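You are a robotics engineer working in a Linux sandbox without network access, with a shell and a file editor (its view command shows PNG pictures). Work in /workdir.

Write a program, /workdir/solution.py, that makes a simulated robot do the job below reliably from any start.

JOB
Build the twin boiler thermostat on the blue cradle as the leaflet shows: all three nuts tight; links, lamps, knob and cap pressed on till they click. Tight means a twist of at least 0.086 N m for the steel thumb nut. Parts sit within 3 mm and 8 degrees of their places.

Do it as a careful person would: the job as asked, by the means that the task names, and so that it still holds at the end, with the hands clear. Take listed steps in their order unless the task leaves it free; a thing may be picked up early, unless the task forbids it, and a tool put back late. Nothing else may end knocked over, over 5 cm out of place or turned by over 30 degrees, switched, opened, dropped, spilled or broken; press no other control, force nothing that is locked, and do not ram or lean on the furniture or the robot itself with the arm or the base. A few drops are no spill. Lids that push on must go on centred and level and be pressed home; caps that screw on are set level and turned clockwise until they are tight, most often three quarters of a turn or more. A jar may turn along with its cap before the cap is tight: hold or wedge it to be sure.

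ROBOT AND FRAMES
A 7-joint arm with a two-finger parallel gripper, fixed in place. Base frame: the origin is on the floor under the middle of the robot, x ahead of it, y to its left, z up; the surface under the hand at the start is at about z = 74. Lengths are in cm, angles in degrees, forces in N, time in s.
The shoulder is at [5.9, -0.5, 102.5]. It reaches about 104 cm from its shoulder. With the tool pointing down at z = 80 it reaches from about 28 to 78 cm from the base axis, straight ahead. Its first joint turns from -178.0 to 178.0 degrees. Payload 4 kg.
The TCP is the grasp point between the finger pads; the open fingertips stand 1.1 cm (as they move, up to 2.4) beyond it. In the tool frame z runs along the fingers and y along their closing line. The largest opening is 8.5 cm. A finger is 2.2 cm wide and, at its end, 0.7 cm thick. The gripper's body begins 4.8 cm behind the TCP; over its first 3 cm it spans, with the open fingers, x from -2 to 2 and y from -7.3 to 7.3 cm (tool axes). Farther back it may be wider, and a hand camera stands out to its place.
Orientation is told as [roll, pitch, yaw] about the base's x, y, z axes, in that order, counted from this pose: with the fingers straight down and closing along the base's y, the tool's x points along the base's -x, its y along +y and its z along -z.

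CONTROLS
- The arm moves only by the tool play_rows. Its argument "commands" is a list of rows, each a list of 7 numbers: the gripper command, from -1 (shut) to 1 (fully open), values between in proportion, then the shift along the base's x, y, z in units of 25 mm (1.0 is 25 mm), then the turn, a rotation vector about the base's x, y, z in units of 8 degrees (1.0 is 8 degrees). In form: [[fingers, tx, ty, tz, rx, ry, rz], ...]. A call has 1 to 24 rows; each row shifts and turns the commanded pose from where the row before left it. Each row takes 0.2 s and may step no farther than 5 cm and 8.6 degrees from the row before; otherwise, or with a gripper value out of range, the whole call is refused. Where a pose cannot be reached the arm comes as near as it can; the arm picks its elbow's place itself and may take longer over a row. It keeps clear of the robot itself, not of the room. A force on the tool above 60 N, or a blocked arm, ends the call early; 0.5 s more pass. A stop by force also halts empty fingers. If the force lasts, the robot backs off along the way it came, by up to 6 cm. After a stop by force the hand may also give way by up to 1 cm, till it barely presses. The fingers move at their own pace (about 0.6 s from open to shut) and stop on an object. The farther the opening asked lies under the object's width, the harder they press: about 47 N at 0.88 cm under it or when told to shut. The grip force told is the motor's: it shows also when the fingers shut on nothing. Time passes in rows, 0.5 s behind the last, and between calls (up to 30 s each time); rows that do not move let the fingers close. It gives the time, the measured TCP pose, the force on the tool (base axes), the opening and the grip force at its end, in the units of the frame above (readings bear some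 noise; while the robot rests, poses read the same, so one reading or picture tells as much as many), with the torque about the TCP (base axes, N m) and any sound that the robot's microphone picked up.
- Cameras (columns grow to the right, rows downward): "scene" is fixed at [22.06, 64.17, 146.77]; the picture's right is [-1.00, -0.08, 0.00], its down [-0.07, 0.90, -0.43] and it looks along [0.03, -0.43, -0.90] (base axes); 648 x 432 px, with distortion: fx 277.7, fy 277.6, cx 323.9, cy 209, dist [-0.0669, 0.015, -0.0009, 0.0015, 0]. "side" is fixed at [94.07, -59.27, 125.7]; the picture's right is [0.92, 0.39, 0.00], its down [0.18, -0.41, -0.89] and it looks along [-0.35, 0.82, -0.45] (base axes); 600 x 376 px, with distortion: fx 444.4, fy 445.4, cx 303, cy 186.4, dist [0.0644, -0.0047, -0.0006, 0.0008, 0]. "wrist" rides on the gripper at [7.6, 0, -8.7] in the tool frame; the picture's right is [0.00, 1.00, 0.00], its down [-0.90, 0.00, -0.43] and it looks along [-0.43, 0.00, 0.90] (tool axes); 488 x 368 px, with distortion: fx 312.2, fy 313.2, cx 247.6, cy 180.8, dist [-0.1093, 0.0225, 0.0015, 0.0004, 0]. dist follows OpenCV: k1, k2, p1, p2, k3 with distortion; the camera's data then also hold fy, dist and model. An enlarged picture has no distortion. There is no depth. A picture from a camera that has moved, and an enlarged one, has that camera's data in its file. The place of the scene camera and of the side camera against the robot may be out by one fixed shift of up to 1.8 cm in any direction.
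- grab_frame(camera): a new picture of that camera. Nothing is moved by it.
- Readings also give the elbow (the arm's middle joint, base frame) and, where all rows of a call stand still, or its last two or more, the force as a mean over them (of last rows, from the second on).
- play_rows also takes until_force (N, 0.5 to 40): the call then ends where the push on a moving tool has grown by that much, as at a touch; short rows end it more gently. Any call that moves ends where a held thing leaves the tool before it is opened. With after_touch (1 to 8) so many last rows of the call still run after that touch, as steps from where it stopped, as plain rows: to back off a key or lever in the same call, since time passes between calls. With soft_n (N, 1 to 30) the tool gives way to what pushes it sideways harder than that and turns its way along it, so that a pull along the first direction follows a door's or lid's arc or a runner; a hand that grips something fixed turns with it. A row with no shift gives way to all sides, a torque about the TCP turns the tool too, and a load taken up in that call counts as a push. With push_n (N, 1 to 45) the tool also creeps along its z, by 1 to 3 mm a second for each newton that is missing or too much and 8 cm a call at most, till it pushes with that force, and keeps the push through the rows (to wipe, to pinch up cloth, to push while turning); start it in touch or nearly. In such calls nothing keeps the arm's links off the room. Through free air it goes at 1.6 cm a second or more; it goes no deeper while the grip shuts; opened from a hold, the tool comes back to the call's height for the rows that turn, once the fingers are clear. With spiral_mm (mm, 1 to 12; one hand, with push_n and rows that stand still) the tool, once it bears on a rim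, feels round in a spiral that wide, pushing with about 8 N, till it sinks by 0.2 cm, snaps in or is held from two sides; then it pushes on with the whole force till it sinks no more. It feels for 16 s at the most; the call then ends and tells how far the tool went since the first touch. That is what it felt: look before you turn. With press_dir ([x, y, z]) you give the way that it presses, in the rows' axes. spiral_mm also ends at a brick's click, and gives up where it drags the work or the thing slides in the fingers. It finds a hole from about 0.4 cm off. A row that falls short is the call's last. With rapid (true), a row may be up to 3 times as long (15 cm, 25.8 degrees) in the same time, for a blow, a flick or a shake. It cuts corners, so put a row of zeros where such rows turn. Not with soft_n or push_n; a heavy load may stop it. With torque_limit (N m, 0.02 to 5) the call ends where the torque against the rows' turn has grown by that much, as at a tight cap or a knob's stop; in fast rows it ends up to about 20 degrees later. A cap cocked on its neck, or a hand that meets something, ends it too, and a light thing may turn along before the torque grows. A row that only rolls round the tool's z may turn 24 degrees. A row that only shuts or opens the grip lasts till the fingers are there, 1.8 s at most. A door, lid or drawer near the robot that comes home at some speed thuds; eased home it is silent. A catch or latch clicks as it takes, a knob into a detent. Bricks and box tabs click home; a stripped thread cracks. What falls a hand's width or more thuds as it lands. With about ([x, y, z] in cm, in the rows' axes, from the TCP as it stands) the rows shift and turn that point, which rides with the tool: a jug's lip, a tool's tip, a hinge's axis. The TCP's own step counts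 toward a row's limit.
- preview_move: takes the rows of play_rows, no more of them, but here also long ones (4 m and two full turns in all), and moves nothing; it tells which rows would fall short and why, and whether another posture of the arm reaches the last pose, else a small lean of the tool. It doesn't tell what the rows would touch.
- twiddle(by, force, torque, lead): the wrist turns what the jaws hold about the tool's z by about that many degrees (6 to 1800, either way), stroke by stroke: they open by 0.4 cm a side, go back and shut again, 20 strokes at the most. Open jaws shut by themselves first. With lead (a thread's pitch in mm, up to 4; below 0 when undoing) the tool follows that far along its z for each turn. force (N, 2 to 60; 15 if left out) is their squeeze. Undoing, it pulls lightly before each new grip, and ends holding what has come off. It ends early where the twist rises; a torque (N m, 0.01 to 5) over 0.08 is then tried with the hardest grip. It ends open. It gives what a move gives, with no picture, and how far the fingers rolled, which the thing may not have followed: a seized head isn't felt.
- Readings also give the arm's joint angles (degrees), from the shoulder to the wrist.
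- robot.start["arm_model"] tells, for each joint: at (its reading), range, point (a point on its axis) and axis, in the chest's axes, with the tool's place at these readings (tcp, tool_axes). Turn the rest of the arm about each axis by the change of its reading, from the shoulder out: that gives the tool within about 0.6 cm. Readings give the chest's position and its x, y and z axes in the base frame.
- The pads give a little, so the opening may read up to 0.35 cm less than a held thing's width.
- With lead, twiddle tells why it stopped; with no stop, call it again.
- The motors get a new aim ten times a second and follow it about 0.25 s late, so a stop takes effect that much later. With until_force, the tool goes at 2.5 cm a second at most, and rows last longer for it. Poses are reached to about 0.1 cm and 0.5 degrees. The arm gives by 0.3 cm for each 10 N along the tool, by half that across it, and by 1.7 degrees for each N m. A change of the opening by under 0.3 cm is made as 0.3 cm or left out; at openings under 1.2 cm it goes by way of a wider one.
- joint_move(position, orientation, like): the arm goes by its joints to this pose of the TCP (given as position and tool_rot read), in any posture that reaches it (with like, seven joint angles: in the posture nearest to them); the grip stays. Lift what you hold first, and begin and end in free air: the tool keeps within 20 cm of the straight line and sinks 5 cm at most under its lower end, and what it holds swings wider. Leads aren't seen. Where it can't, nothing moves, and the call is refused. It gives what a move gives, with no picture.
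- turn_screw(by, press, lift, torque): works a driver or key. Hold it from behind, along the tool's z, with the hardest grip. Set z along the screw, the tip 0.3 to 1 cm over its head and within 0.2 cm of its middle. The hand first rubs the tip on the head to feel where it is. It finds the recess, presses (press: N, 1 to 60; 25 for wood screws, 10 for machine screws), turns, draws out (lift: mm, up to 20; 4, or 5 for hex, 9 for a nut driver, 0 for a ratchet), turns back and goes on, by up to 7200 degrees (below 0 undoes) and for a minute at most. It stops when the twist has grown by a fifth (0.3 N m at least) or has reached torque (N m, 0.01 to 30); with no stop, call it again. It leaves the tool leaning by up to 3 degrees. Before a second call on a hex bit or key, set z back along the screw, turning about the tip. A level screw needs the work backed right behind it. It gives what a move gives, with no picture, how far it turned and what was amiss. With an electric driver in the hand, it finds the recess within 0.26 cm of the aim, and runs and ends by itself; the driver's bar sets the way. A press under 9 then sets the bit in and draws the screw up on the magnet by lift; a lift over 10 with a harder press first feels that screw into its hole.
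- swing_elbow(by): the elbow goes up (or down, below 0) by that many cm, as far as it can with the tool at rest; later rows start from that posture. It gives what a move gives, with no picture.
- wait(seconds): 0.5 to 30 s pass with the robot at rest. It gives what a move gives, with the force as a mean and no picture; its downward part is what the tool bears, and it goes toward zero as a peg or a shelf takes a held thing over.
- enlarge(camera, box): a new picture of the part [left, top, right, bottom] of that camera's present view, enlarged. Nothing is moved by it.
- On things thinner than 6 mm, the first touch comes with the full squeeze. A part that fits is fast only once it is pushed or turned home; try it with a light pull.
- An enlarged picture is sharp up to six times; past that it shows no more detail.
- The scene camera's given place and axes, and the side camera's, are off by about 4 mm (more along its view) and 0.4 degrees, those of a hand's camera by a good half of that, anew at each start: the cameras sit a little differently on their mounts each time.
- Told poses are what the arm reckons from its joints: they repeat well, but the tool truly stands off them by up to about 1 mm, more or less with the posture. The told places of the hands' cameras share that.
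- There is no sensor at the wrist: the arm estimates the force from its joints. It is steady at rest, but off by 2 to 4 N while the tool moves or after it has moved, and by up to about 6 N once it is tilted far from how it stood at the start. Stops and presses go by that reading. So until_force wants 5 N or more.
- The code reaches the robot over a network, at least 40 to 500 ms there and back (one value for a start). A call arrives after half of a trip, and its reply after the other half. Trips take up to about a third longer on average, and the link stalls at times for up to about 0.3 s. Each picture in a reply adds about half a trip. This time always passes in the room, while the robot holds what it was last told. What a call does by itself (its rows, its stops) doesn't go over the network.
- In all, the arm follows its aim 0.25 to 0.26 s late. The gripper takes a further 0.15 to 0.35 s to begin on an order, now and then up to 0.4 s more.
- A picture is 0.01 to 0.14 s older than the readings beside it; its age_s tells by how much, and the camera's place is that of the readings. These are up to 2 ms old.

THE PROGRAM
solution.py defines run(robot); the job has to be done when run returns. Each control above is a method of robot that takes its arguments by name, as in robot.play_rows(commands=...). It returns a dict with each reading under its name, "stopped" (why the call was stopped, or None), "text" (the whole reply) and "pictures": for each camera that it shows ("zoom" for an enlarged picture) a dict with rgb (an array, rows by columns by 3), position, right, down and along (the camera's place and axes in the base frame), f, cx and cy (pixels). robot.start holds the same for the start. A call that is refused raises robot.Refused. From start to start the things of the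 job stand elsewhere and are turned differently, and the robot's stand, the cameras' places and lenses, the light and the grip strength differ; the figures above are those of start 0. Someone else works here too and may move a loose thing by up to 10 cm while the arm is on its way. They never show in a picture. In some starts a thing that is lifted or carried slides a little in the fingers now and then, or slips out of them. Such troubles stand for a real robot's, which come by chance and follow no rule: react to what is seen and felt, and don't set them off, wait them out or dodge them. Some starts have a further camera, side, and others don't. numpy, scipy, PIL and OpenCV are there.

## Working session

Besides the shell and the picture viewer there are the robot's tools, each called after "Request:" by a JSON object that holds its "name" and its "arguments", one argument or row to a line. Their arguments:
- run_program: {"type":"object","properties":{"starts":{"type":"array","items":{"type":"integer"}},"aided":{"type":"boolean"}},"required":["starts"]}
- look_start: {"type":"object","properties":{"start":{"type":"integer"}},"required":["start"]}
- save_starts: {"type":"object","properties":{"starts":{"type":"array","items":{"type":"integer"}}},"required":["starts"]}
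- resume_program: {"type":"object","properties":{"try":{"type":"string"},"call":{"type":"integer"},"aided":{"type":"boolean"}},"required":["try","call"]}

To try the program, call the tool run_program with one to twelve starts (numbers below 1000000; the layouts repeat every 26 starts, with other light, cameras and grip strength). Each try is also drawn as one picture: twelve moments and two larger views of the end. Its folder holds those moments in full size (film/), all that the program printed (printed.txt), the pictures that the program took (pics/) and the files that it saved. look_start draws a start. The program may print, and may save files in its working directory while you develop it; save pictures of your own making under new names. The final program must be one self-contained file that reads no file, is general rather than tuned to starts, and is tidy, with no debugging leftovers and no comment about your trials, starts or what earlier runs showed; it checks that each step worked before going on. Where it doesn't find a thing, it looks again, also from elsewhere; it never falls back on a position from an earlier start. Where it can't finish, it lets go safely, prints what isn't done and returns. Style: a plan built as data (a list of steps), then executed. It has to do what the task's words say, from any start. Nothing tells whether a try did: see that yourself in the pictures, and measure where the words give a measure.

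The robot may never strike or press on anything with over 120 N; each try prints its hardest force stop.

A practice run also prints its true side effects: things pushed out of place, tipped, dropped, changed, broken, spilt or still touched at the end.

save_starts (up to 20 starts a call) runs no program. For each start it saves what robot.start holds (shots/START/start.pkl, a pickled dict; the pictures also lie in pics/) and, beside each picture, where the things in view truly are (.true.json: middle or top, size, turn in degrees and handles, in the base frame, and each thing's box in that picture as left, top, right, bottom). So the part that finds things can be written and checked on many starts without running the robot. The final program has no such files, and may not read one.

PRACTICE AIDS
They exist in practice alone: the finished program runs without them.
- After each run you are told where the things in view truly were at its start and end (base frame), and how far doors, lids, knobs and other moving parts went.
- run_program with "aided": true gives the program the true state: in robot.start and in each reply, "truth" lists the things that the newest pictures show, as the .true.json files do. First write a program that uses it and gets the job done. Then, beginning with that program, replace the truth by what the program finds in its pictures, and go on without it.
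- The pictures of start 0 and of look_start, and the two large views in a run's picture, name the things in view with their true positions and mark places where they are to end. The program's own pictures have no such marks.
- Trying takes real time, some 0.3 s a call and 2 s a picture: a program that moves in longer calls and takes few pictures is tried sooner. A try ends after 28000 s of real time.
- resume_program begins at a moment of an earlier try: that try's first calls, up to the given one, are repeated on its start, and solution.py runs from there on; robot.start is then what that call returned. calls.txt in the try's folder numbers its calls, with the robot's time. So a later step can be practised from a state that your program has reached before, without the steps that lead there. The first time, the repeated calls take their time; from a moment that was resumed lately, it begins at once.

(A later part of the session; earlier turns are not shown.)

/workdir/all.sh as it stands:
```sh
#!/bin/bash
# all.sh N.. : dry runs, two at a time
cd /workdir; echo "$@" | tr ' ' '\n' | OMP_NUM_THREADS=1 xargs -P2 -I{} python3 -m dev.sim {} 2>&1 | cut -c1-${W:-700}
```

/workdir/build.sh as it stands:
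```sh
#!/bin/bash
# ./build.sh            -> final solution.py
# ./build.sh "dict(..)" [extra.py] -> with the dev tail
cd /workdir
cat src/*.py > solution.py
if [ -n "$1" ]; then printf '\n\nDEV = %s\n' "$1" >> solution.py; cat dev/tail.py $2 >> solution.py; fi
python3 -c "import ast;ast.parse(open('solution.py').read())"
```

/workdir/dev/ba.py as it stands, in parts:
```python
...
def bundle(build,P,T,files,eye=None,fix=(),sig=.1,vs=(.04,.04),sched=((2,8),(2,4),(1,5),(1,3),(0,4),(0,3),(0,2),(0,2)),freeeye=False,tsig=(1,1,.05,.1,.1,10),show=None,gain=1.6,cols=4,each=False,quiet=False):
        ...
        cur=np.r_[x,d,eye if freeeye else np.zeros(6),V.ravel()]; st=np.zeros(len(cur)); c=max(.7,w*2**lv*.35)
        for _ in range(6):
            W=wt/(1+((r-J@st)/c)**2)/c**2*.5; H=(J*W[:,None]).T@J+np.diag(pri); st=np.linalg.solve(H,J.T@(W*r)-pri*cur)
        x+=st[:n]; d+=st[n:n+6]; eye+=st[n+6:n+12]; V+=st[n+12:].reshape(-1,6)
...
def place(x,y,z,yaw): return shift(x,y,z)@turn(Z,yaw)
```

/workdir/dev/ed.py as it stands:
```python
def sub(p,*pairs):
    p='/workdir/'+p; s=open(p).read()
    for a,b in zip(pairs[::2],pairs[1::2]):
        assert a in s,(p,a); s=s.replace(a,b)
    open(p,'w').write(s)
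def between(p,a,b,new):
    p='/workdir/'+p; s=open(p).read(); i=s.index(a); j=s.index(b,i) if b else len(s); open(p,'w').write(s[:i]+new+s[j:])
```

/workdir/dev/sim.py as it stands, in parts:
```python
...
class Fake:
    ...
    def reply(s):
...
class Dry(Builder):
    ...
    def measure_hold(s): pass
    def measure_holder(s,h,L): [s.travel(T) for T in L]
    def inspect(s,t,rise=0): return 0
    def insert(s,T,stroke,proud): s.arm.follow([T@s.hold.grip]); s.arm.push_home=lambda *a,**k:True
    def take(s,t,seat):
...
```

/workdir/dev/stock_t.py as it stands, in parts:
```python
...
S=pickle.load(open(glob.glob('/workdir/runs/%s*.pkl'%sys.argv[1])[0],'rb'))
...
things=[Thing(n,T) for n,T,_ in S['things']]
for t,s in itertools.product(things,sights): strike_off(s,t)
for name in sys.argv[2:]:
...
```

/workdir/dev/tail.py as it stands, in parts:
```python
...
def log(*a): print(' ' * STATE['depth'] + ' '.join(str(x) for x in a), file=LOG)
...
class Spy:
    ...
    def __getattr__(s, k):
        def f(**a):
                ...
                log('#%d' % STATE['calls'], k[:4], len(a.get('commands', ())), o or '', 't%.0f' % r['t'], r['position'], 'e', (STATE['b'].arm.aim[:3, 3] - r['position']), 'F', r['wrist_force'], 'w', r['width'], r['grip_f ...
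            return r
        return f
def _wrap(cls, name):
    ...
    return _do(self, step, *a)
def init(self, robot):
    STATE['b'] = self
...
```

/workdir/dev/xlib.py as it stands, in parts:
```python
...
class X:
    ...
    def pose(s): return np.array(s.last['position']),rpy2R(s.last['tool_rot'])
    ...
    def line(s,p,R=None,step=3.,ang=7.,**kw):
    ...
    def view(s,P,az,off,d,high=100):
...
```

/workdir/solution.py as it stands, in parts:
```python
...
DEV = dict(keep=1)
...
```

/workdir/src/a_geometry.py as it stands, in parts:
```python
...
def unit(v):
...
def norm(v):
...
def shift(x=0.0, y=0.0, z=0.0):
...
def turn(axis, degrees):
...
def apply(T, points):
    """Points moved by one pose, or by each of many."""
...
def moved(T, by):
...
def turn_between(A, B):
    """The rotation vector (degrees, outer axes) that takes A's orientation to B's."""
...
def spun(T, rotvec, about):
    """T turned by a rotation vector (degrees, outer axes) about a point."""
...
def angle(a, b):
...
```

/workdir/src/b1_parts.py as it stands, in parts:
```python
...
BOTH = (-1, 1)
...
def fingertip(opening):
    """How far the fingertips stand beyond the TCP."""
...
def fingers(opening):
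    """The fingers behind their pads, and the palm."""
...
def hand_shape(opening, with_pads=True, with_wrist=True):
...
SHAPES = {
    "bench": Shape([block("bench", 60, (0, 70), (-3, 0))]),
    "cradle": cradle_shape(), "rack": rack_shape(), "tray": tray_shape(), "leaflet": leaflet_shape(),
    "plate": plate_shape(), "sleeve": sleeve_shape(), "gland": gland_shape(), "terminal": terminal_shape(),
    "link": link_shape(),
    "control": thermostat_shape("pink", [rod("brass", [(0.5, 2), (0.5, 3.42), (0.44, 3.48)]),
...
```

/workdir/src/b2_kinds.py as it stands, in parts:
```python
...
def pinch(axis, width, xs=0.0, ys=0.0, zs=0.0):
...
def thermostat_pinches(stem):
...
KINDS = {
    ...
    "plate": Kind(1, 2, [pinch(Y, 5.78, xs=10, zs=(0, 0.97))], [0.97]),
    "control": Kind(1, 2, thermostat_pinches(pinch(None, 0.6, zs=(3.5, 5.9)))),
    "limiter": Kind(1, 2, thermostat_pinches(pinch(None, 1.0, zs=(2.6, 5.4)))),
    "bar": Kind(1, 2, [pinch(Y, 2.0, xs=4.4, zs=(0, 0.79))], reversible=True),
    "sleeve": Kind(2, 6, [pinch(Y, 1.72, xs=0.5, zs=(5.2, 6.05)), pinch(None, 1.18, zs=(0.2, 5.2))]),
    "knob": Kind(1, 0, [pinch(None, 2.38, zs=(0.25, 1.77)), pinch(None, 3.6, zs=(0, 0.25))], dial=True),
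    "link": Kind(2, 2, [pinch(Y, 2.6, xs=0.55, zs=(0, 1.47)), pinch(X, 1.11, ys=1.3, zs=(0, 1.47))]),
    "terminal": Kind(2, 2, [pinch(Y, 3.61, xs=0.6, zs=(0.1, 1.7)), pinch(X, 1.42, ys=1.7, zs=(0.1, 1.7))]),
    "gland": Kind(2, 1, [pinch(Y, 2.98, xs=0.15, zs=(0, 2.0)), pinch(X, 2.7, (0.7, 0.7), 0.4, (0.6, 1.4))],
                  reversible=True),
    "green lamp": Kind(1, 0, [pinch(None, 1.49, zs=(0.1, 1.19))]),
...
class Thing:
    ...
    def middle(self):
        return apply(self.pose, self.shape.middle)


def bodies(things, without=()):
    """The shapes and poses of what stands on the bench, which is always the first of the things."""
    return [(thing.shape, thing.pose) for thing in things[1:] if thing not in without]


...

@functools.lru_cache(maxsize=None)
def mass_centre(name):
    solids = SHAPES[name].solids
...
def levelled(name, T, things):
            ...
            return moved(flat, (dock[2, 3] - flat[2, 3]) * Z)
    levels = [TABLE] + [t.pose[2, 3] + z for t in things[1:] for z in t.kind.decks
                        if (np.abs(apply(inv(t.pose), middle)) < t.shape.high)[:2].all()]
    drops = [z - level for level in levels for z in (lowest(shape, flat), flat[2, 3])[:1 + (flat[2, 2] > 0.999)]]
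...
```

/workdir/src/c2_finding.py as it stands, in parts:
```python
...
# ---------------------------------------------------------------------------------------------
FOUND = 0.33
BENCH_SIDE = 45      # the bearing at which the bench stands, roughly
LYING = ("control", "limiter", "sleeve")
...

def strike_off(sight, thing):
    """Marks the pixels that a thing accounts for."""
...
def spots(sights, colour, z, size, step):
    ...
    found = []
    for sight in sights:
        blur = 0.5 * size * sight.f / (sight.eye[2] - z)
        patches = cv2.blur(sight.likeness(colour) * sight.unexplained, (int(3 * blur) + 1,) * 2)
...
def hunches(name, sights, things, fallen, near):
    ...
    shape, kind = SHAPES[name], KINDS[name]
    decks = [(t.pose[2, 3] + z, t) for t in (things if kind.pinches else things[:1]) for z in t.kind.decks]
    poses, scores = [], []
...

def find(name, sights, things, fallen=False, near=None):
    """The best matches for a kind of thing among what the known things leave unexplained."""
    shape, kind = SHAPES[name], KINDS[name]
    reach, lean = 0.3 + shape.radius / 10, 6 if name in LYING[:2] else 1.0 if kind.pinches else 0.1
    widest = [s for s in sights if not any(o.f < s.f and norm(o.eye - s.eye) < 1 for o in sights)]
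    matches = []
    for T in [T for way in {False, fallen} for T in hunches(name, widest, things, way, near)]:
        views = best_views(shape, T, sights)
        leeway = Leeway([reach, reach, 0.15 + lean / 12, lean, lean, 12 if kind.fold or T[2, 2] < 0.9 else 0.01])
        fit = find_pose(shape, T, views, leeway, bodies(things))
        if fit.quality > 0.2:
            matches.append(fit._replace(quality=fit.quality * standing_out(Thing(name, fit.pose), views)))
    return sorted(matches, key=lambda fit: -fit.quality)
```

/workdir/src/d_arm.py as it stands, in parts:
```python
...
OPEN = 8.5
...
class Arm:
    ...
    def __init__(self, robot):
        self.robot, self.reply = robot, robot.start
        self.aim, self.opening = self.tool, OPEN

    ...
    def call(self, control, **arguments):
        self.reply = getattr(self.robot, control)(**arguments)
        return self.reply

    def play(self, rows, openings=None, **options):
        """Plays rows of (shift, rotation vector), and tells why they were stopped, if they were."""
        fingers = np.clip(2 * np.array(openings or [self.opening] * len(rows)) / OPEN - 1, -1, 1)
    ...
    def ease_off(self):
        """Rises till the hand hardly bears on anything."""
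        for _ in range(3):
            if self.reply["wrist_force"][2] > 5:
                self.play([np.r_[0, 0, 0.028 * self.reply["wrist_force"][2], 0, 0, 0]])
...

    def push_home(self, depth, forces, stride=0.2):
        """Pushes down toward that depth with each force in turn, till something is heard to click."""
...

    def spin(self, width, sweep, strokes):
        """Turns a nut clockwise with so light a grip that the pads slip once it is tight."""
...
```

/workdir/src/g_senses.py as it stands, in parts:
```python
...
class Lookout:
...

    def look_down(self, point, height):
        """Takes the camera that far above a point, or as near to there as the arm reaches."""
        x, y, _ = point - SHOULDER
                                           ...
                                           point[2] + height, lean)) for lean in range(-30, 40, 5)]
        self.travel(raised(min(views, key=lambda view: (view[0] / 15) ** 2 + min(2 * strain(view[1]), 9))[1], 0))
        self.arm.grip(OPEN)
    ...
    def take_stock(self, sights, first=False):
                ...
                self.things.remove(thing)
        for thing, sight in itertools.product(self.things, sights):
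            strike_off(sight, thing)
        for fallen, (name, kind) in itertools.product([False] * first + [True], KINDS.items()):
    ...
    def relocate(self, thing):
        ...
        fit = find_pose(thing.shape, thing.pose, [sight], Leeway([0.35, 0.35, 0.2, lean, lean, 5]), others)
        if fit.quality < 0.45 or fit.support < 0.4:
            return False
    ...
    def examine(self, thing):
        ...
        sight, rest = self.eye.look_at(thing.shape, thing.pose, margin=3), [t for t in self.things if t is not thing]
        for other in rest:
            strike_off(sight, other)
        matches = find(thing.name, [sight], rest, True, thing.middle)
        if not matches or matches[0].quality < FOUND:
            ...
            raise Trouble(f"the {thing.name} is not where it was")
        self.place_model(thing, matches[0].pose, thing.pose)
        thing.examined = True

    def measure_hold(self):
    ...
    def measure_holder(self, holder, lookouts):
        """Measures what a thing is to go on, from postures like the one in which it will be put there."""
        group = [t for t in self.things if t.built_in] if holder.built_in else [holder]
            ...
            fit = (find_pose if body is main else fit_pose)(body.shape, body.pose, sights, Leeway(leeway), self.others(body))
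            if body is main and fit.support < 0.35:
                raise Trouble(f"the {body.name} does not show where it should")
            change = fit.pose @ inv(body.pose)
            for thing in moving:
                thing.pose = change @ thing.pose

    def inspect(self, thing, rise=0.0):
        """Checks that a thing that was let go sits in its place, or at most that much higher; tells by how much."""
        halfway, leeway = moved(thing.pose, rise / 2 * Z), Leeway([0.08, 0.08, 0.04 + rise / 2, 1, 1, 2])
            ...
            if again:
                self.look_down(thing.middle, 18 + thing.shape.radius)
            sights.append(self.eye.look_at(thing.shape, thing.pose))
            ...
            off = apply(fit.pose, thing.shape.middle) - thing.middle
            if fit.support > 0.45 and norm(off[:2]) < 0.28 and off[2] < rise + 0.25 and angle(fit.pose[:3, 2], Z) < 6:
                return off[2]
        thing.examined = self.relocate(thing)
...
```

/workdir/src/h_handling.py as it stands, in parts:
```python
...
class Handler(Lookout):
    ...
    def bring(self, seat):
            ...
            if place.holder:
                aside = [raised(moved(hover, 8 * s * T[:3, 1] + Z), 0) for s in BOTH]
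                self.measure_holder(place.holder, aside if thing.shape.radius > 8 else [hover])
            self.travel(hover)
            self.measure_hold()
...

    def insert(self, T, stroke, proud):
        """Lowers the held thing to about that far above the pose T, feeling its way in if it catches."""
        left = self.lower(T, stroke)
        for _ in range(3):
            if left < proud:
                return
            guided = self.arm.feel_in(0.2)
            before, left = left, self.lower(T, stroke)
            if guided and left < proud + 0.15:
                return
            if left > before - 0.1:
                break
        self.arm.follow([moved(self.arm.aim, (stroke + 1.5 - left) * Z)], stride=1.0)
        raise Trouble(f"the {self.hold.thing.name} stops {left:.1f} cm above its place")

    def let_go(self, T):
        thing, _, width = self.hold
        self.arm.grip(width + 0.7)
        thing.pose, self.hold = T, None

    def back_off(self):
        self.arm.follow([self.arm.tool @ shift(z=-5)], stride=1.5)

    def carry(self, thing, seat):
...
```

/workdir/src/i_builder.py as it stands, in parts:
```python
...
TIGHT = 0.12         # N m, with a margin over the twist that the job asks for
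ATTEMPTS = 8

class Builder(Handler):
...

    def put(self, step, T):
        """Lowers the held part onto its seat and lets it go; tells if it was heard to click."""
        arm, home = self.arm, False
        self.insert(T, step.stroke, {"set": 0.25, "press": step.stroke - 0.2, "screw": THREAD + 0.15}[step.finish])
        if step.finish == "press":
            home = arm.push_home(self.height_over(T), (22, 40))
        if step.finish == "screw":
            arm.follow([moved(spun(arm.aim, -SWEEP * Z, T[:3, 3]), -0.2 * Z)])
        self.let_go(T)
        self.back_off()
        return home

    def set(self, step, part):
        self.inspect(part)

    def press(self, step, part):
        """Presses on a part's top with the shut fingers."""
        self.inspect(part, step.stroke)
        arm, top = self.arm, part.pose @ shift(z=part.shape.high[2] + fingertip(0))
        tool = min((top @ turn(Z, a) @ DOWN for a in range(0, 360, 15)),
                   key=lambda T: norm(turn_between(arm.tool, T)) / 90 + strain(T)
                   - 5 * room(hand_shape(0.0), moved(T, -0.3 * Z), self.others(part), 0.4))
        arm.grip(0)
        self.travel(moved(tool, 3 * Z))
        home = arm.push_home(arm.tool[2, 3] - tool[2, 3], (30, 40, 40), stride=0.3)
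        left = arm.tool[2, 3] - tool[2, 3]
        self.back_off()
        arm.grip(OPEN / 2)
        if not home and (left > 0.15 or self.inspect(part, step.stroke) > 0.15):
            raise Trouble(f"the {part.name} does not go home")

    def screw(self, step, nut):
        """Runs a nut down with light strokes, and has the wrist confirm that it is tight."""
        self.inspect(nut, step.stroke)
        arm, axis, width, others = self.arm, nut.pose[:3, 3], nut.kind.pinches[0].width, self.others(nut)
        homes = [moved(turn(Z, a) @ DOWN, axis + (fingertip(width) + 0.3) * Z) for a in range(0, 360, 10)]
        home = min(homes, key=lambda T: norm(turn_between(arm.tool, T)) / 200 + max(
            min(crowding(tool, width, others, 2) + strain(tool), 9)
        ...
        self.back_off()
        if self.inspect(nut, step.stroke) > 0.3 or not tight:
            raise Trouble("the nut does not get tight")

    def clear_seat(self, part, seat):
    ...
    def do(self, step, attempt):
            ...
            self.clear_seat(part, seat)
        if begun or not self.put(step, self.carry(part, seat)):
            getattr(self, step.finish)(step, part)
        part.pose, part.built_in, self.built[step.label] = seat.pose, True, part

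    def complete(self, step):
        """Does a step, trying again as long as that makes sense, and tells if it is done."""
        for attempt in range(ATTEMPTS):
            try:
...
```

View /workdir/v.png

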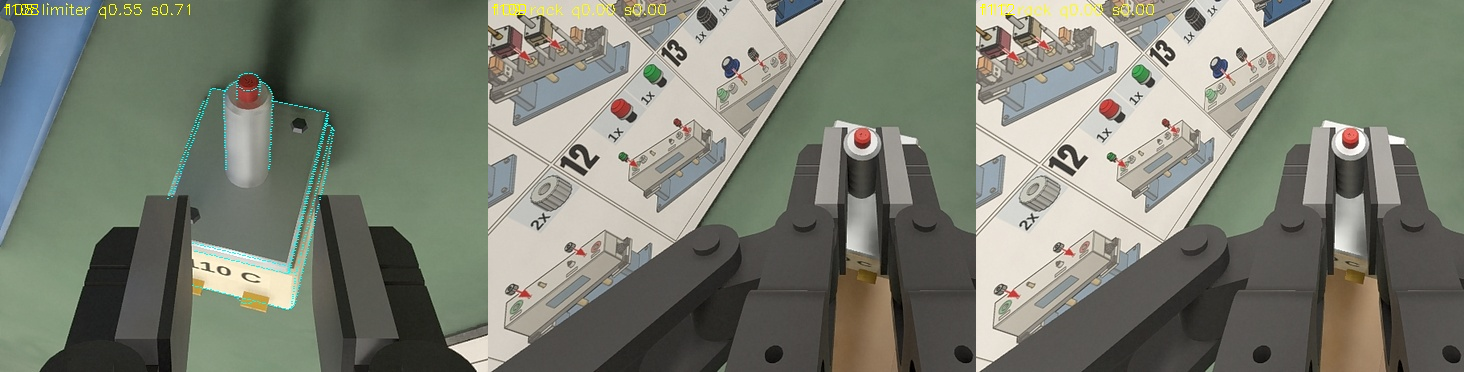

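```bash
cd /workdir; python3 - <<'E'
exec(open('dev/ed.py').read())
# kinds
sub('src/b2_kinds.py',
 'thermostat_pinches(pinch(None, 0.6, zs=(3.5, 5.9)))),','thermostat_pinches(pinch(None, 0.6, zs=(3.5, 5.9))), [2.6]),',
 'thermostat_pinches(pinch(None, 1.0, zs=(2.6, 5.4)))),','thermostat_pinches(pinch(None, 1.0, zs=(2.6, 5.4))), [2.6]),',
 'zs=(0, 0.79))], reversible=True)','zs=(0, 0.79))], [0.79], reversible=True)',
 'pinch(X, 1.11, ys=1.3, zs=(0, 1.47))]),','pinch(X, 1.11, ys=1.3, zs=(0, 1.47))], [1.53]),',
 'pinch(X, 1.42, ys=1.7, zs=(0.1, 1.7))]),','pinch(X, 1.42, ys=1.7, zs=(0.1, 1.7))], [1.8]),',
 '''(0.6, 1.4))],
                  reversible=True)''','''(0.6, 1.4))],
                  [2.0], reversible=True)''',
 '''        return apply(self.pose, self.shape.middle)
''','''        return apply(self.pose, self.shape.middle)

    @property
    def decks(self):
        """The heights at which something may lie on this thing; a small, loose one bears nothing."""
        return [self.pose[2, 3] + z for z in self.kind.decks if self.built_in or self.shape.radius > 8]
''',
 '''[t.pose[2, 3] + z for t in things[1:] for z in t.kind.decks
                        if''','''[z for t in things[1:] for z in t.decks
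                        if''')
# finding
between('src/c2_finding.py','def strike_off(','@functools.lru_cache(maxsize=None)\ndef plan_view','''def strike_off(sight, things):
    """Marks the pixels that things account for, the lower solids first, but not what lies on them."""
    solids = [(thing, solid) for thing in things for solid in thing.shape.solids if solid.colour != "bench"]
    for thing, solid in sorted(solids, key=lambda pair: apply(pair[0].pose, pair[1].points)[:, 2].max()):
        mask = silhouette(sight, [solid], thing.pose)
        if mask.any():
            if thing.built_in and thing.decks and solid is thing.shape.solids[0]:
                sight.unexplained[sight.open & (mask > 0)] = 1
            mask = grown(mask, fringe(sight, thing))
            sight.unexplained[mask & (sight.likeness(solid.colour) > 0.3) if thing.decks else mask] = 0


''')
sub('src/c2_finding.py','[(t.pose[2, 3] + z, t) for t in (things if kind.pinches else things[:1]) for z in t.kind.decks]','[(z, t) for t in (things if kind.pinches else things[:1]) for z in t.decks]')
between('src/c2_finding.py','def find(name, sights',None,'''def find(name, sights, things, fallen=False, near=None):
    """The best matches for a kind of thing among what the known things leave unexplained.

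    A thing that may have fallen is sought on any of its sides, and failing that, at a slant.
    """
    shape, kind = SHAPES[name], KINDS[name]
    widest = [s for s in sights if not any(o.f < s.f and norm(o.eye - s.eye) < 1 for o in sights)]
    guesses = [T for way in {False, fallen} for T in hunches(name, widest, things, way, near)]
    reach, matches = 0.3 + shape.radius / 10, []
    for lean in [6 if name in LYING[:2] else 1.0 if kind.pinches else 0.1] + [20] * (fallen and bool(kind.pinches)):
        if any(fit.quality > CLEAR for fit in matches):
            break
        for T in guesses:
            views, spin = best_views(shape, T, sights), 12 if kind.fold or T[2, 2] < 0.9 else 0.01
            leeway = Leeway([reach, reach, min(0.15 + lean / 12, 0.8), lean, lean, spin])
            fit = find_pose(shape, T, views, leeway, bodies(things))
            if fit.quality > 0.2:
                worth = standing_out(Thing(name, fit.pose), views) * (1 - lean // 20 / 10)
                matches.append(fit._replace(quality=fit.quality * worth))
    return sorted(matches, key=lambda fit: -fit.quality)
''')
sub('src/c2_finding.py','FOUND = 0.33\n','FOUND = 0.33         # the least quality of a match that is taken for the thing\nCLEAR = 0.6          # the quality that leaves no doubt\n')
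# arm
sub('src/d_arm.py','self.aim, self.opening = self.tool, OPEN','self.aim, self.opening, self.clicked = self.tool, OPEN, False',
'''(**arguments)
        return self.reply
''','''(**arguments)
        sounds = " ".join(line for line in self.reply["text"].splitlines() if line.startswith("heard"))
        self.clicked |= "snap" in sounds or "click" in sounds
        return self.reply
''','''        for _ in range(3):
            if self.reply["wrist_force"][2] > 5:''','''        for _ in range(6):
            if self.reply["wrist_force"][2] > 5:''')
between('src/d_arm.py','    def push_home(','    def spin(','''    def push_home(self, depth, force):
        """Comes down by about that depth and pushes straight and ever harder, up to that force, till it clicks."""
        floor = self.tool[2, 3] - depth - 0.5
        self.follow([moved(self.aim, (floor - self.aim[2, 3]) * Z)], 0.2, until_force=10)
        for _ in range(14):
            *side, push = self.reply["wrist_force"]
            relief = 0.015 * unit(side) * max(norm(side) - 4, 0)
            if (self.clicked or push > force or self.tool[2, 3] < floor
                    or self.play([np.r_[relief, -min(0.03 * (force + 5 - push), 0.45), 0, 0, 0]])):
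                break
        self.ease_off()

''')
# senses
sub('src/g_senses.py','''    def look_down(self, point, height):
        """Takes the camera that far above a point, or as near to there as the arm reaches."""''','''    def look_down(self, point, height, slant=0):
        """Takes the camera that far above a point, to see it at that slant, or as near to there as the arm reaches."""''',
'(view[0] / 15) ** 2','((view[0] - slant) / 15) ** 2',
'''        for thing, sight in itertools.product(self.things, sights):
            strike_off(sight, thing)''','''        for sight in sights:
            strike_off(sight, self.things)''',
'''                for sight in sights:
                    strike_off(sight, thing)''','''                for sight in sights:
                    strike_off(sight, [thing])''',
'''        for other in rest:
            strike_off(sight, other)
''','''        strike_off(sight, rest)
''',
'''        self.place_model(thing, matches[0].pose, thing.pose)
        thing.examined = True
''','''        if not self.place_model(thing, matches[0].pose, thing.pose):
            self.look_down(thing.middle, 20 + 0.5 * thing.shape.radius, slant=25)
            sights = [sight, self.eye.look_at(thing.shape, thing.pose, margin=2)]
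            fit = find_pose(thing.shape, thing.pose, sights, Leeway([0.3, 0.3, 0.6, 6, 6, 6]), self.others(thing))
            self.place_model(thing, fit.pose, thing.pose)
        thing.examined = True
''',
'''        if fit.quality < 0.45 or fit.support < 0.4:''','''        if fit.support < (0.4 if fit.quality > 0.45 else 0.7):''',
'''"""Measures what a thing is to go on, from postures like the one in which it will be put there."""''','''"""Measures what a thing is to go on, from postures like that at the seat; tells if it showed."""''',
'''            if body is main and fit.support < 0.35:
                raise Trouble(f"the {body.name} does not show where it should")
''','''            if fit.support < 0.4:
                return body is not main
''',
'''                thing.pose = change @ thing.pose
''','''                thing.pose = change @ thing.pose
        return True
''',
'''    def inspect(self, thing, rise=0.0):
        """Checks that a thing that was let go sits in its place, or at most that much higher; tells by how much."""''','''    def inspect(self, thing, rise=0.0, proud=0.3):
        """Checks that a thing, which may stand up to the rise above its place, is there and no higher than proud."""''',
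'''off[2] < rise + 0.25 and angle(fit.pose[:3, 2], Z) < 6:
                return off[2]''','''off[2] < proud and angle(fit.pose[:3, 2], Z) < 6:
                return''',
'self.look_down(thing.middle, 18 + thing.shape.radius)','self.look_down(thing.middle, 18 + thing.shape.radius, slant=15)')
# handling
sub('src/h_handling.py','''                aside = [raised(moved(hover, 8 * s * T[:3, 1] + Z), 0) for s in BOTH]
                self.measure_holder(place.holder, aside if thing.shape.radius > 8 else [hover])
''','''                aside = [raised(moved(hover @ shift(0, 12 * s, -2), Z), hover[2, 3]) for s in BOTH]
                if thing.shape.radius > 8 or not self.measure_holder(place.holder, [hover]):
                    self.measure_holder(place.holder, aside)
''')
between('src/h_handling.py','    def insert(','    def let_go(','''    def insert(self, T, stroke, proud):
        """Lowers the held thing to about that far above the pose T, feeling its way in if it catches.

        A thing that is well in but stops a little higher may only have slid in the fingers.
        """
        left = self.lower(T, stroke)
        for _ in range(3):
            if left < proud:
                break
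            guided = self.arm.feel_in(0.2)
            before, left = left, self.lower(T, stroke)
            if left > before - 0.1 or guided and left < proud + 0.15:
                break
        if left > np.clip(stroke - 0.1, proud, proud + 0.45):
            self.draw_back(T, stroke)

    def draw_back(self, T, stroke):
        """Lifts the held thing off a place into which it does not go."""
        left = self.height_over(T)
        self.arm.follow([moved(self.arm.aim, (stroke + 1.5 - left) * Z)], stride=1.0)
        raise Trouble(f"the {self.hold.thing.name} stops {left:.1f} cm above its place")

''')
# builder
between('src/i_builder.py','    def put(','    def screw(','''    def put(self, step, T):
        """Lowers the held part onto its seat and lets it go; tells how high above the seat it was felt to be."""
        arm = self.arm
        arm.clicked = False
        self.insert(T, step.stroke, {"set": 0.25, "press": 0.45, "screw": THREAD + 0.15}[step.finish])
        if step.finish == "press" and not arm.clicked:
            arm.push_home(self.height_over(T), PUSH - 10)
            if not arm.clicked and self.height_over(T) > 0.5:
                self.draw_back(T, step.stroke)
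        if step.finish == "screw":
            arm.follow([moved(spun(arm.aim, -SWEEP * Z, T[:3, 3]), -0.2 * Z)])
        left = self.height_over(T)
        self.let_go(T)
        self.back_off()
        return left

    def set(self, part, left):
        self.inspect(part, 2 * left if left > 0.25 else 0.0)

    def press(self, part, left):
        """Presses on a part's top with the shut fingers, unless it has clicked already."""
        arm, top = self.arm, part.pose @ shift(z=part.shape.high[2] + fingertip(0))
        if arm.clicked:
            return
        self.inspect(part, left + 0.3, left + 0.6)
        tool = min((top @ turn(Z, a) @ DOWN for a in range(0, 360, 15)),
                   key=lambda T: norm(turn_between(arm.tool, T)) / 90 + strain(T)
                   - 5 * room(hand_shape(0.0), moved(T, -0.3 * Z), self.others(part), 0.4))
        arm.grip(0)
        self.travel(moved(tool, 2.5 * Z))
        arm.push_home(arm.tool[2, 3] - tool[2, 3], PUSH)
        self.back_off()
        arm.grip(OPEN / 2)
        if not arm.clicked:
            raise Trouble(f"the {part.name} does not click home")

''')
sub('src/i_builder.py','def screw(self, step, nut):','def screw(self, nut, left):',
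'''        self.inspect(nut, step.stroke)
        arm, axis''','''        self.inspect(nut, left + 0.3, left + 0.7)
        arm, axis''',
'''        if self.inspect(nut, step.stroke) > 0.3 or not tight:
            raise Trouble("the nut does not get tight")
''','''        if not tight:
            raise Trouble("the nut does not get tight")
        self.inspect(nut, THREAD)
''',
'''        if begun or not self.put(step, self.carry(part, seat)):
            getattr(self, step.finish)(step, part)
''','''        getattr(self, step.finish)(part, max(z, 0.3) if begun else self.put(step, self.carry(part, seat)))
''',
'''        for attempt in range(ATTEMPTS):''','''        self.arm.clicked = False
        for attempt in range(ATTEMPTS):''',
'ATTEMPTS = 8','PUSH = 51            # N, the hardest push on a part that is to click\nATTEMPTS = 8')
sub('dev/sim.py',"s.arm.push_home=lambda *a,**k:True","s.arm.clicked=True","def inspect(s,t,rise=0): return 0","def inspect(s,t,*a): pass","[s.travel(T) for T in L]","return [s.travel(T) for T in L]")
sub('dev/stock_t.py',"for t,s in itertools.product(things,sights): strike_off(s,t)","for t,x in zip(things,S['things']): t.built_in=x[2]\nfor s in sights: strike_off(s,things)")
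E
grep -h -o '^.*heard[^ ]* [a-z, ]*' runs/025*/log.txt | grep -o 'heard.*' | sort | uniq -c; python3 -m dev.stock_t 025_start0/stock616 knob nut link gland;  python3 -m dev.stock_t 025_start0/stock644 knob
```

```text
     12 heard: snap
      6 heard: snap stopped in row 
knob False 1s | 0.35 [57.1 26.8 88.1] [-0.  0.  1.]
knob True 1s | 0.62 [57.1 27.1 88.4] [ 0.7 -0.1  0.7] | 0.61 [57.1 27.1 88.4] [ 0.2 -0.6  0.7] | 0.48 [57.2 26.7 87.7] [ 0.  0. -1.] | 0.48 [57.4 26.4 87.8] [ 0.3  0.3 -0.9]
nut False 0s | 0.15 [39.8 10.4 74.6] [-0.  0.  1.] | 0.15 [39.8 10.4 74.6] [-0.  0.  1.]
nut True 1s | 0.25 [39.9 11.  75. ] [ 1.  -0.1  0.2] | 0.22 [40.2 10.8 74.9] [ 0.9 -0.1 -0.5] | 0.19 [40.2 10.4 74.8] [ 1. -0.  0.] | 0.17 [40.  10.6 74.8] [ 1.  0. -0.]
link False 0s | 0.08 [43.  44.4 81. ] [ 0. -0.  1.]
link True 1s | 0.16 [44.  44.6 81.8] [-0.3  0.9 -0.4] | 0.12 [44.1 43.9 81.5] [ 0.  1. -0.] | 0.11 [44.5 44.2 81.4] [ 0.4  0.9 -0.1] | 0.10 [44.4 43.4 81.5] [ 0.  1. -0.]
gland False 0s | 0.29 [39.5 10.9 75.1] [-0.  0.  1.] | 0.23 [39.5 10.9 75. ] [-0. -0.  1.] | 0.18 [39.3 10.5 75.1] [ 0. -0.  1.] | 0.17 [39.3 10.4 75.2] [-0. -0.  1.]
gland True 1s | 0.29 [39.5 10.9 75.1] [-0.  0.  1.] | 0.24 [39.6 11.2 75.5] [ 0.9  0.5 -0. ] | 0.24 [39.3 10.2 75.4] [-0.4 -0.9  0. ] | 0.24 [39.6 11.  75. ] [-0.2 -0.2  0.9]
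knob False 1s | 0.29 [57.  27.4 87.6] [ 0. -0.  1.] | 0.29 [57.  27.4 87.6] [ 0. -0.  1.]
knob True 3s | 0.49 [56.9 27.1 88.9] [ 0.2 -0.7  0.7] | 0.48 [56.9 27.1 88.9] [ 0.2 -0.7  0.7] | 0.42 [57.2 26.8 88. ] [ 0.3  0.2 -0.9] | 0.41 [57.3 26.6 87.6] [ 0.2 -0.3 -0.9]
```

```bash
cd /workdir; python3 - <<'E'
exec(open('dev/ed.py').read())
sub('src/h_handling.py','''            if left < proud:
                break
''','''            if left < proud or self.arm.clicked:
                return
''','if left > np.clip(stroke - 0.1, proud, proud + 0.45):','if left > np.clip(stroke - 0.1, proud, proud + 0.45) and not self.arm.clicked:')
sub('dev/tail.py',"def init(self, robot):","""_put = Builder.put
def put(self, step, T):
    k = PLAN.index(step); dice = STATE.setdefault('dice', np.random.default_rng(int(abs(self.eye.lens['rgb'].sum())) + DEV.get('seed', 0)))
    if k in DEV.get('drop', ()) and k not in STATE.setdefault('dropped', set()):
        STATE['dropped'].add(k)
        if dice.random() < DEV.get('chance', 1):
            by = np.r_[dice.uniform(-2.5, 2.5, 2), dice.uniform(2, 4)]; log('DROP', step.label, by); print('DROP', step.label)
            self.travel(moved(self.arm.aim, by)); self.arm.grip(self.hold.width + 1.5); self.arm.grip(self.hold.width - .9); self.check_hold()
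    return _put(self, step, T)
Builder.put = put
def init(self, robot):""")
sub('dev/tail.py',"    return r\n    setattr","    return r\n    setattr") if False else None
E
./all.sh 0 21; ./build.sh "dict(keep=1)"
```

```text
== 21 21s hood: DRAG hood [96. 17. 77.] [  3. -19.   0.] r-57 t50 1s take(w5.8 t45)
== 0 41s back plate: MOVE sleeve(w1.7 t0) take(w5.8 t0) | left terminal block: take(w1.4 t0) take(w3.6 t0) | control thermostat: take(w4.2 t0) take(w4.2 t60) | hood: DRAG hood [96. 17. 77.] [-14.  -5.   0.] r23 t40 3s take(w5.8 t15)
```

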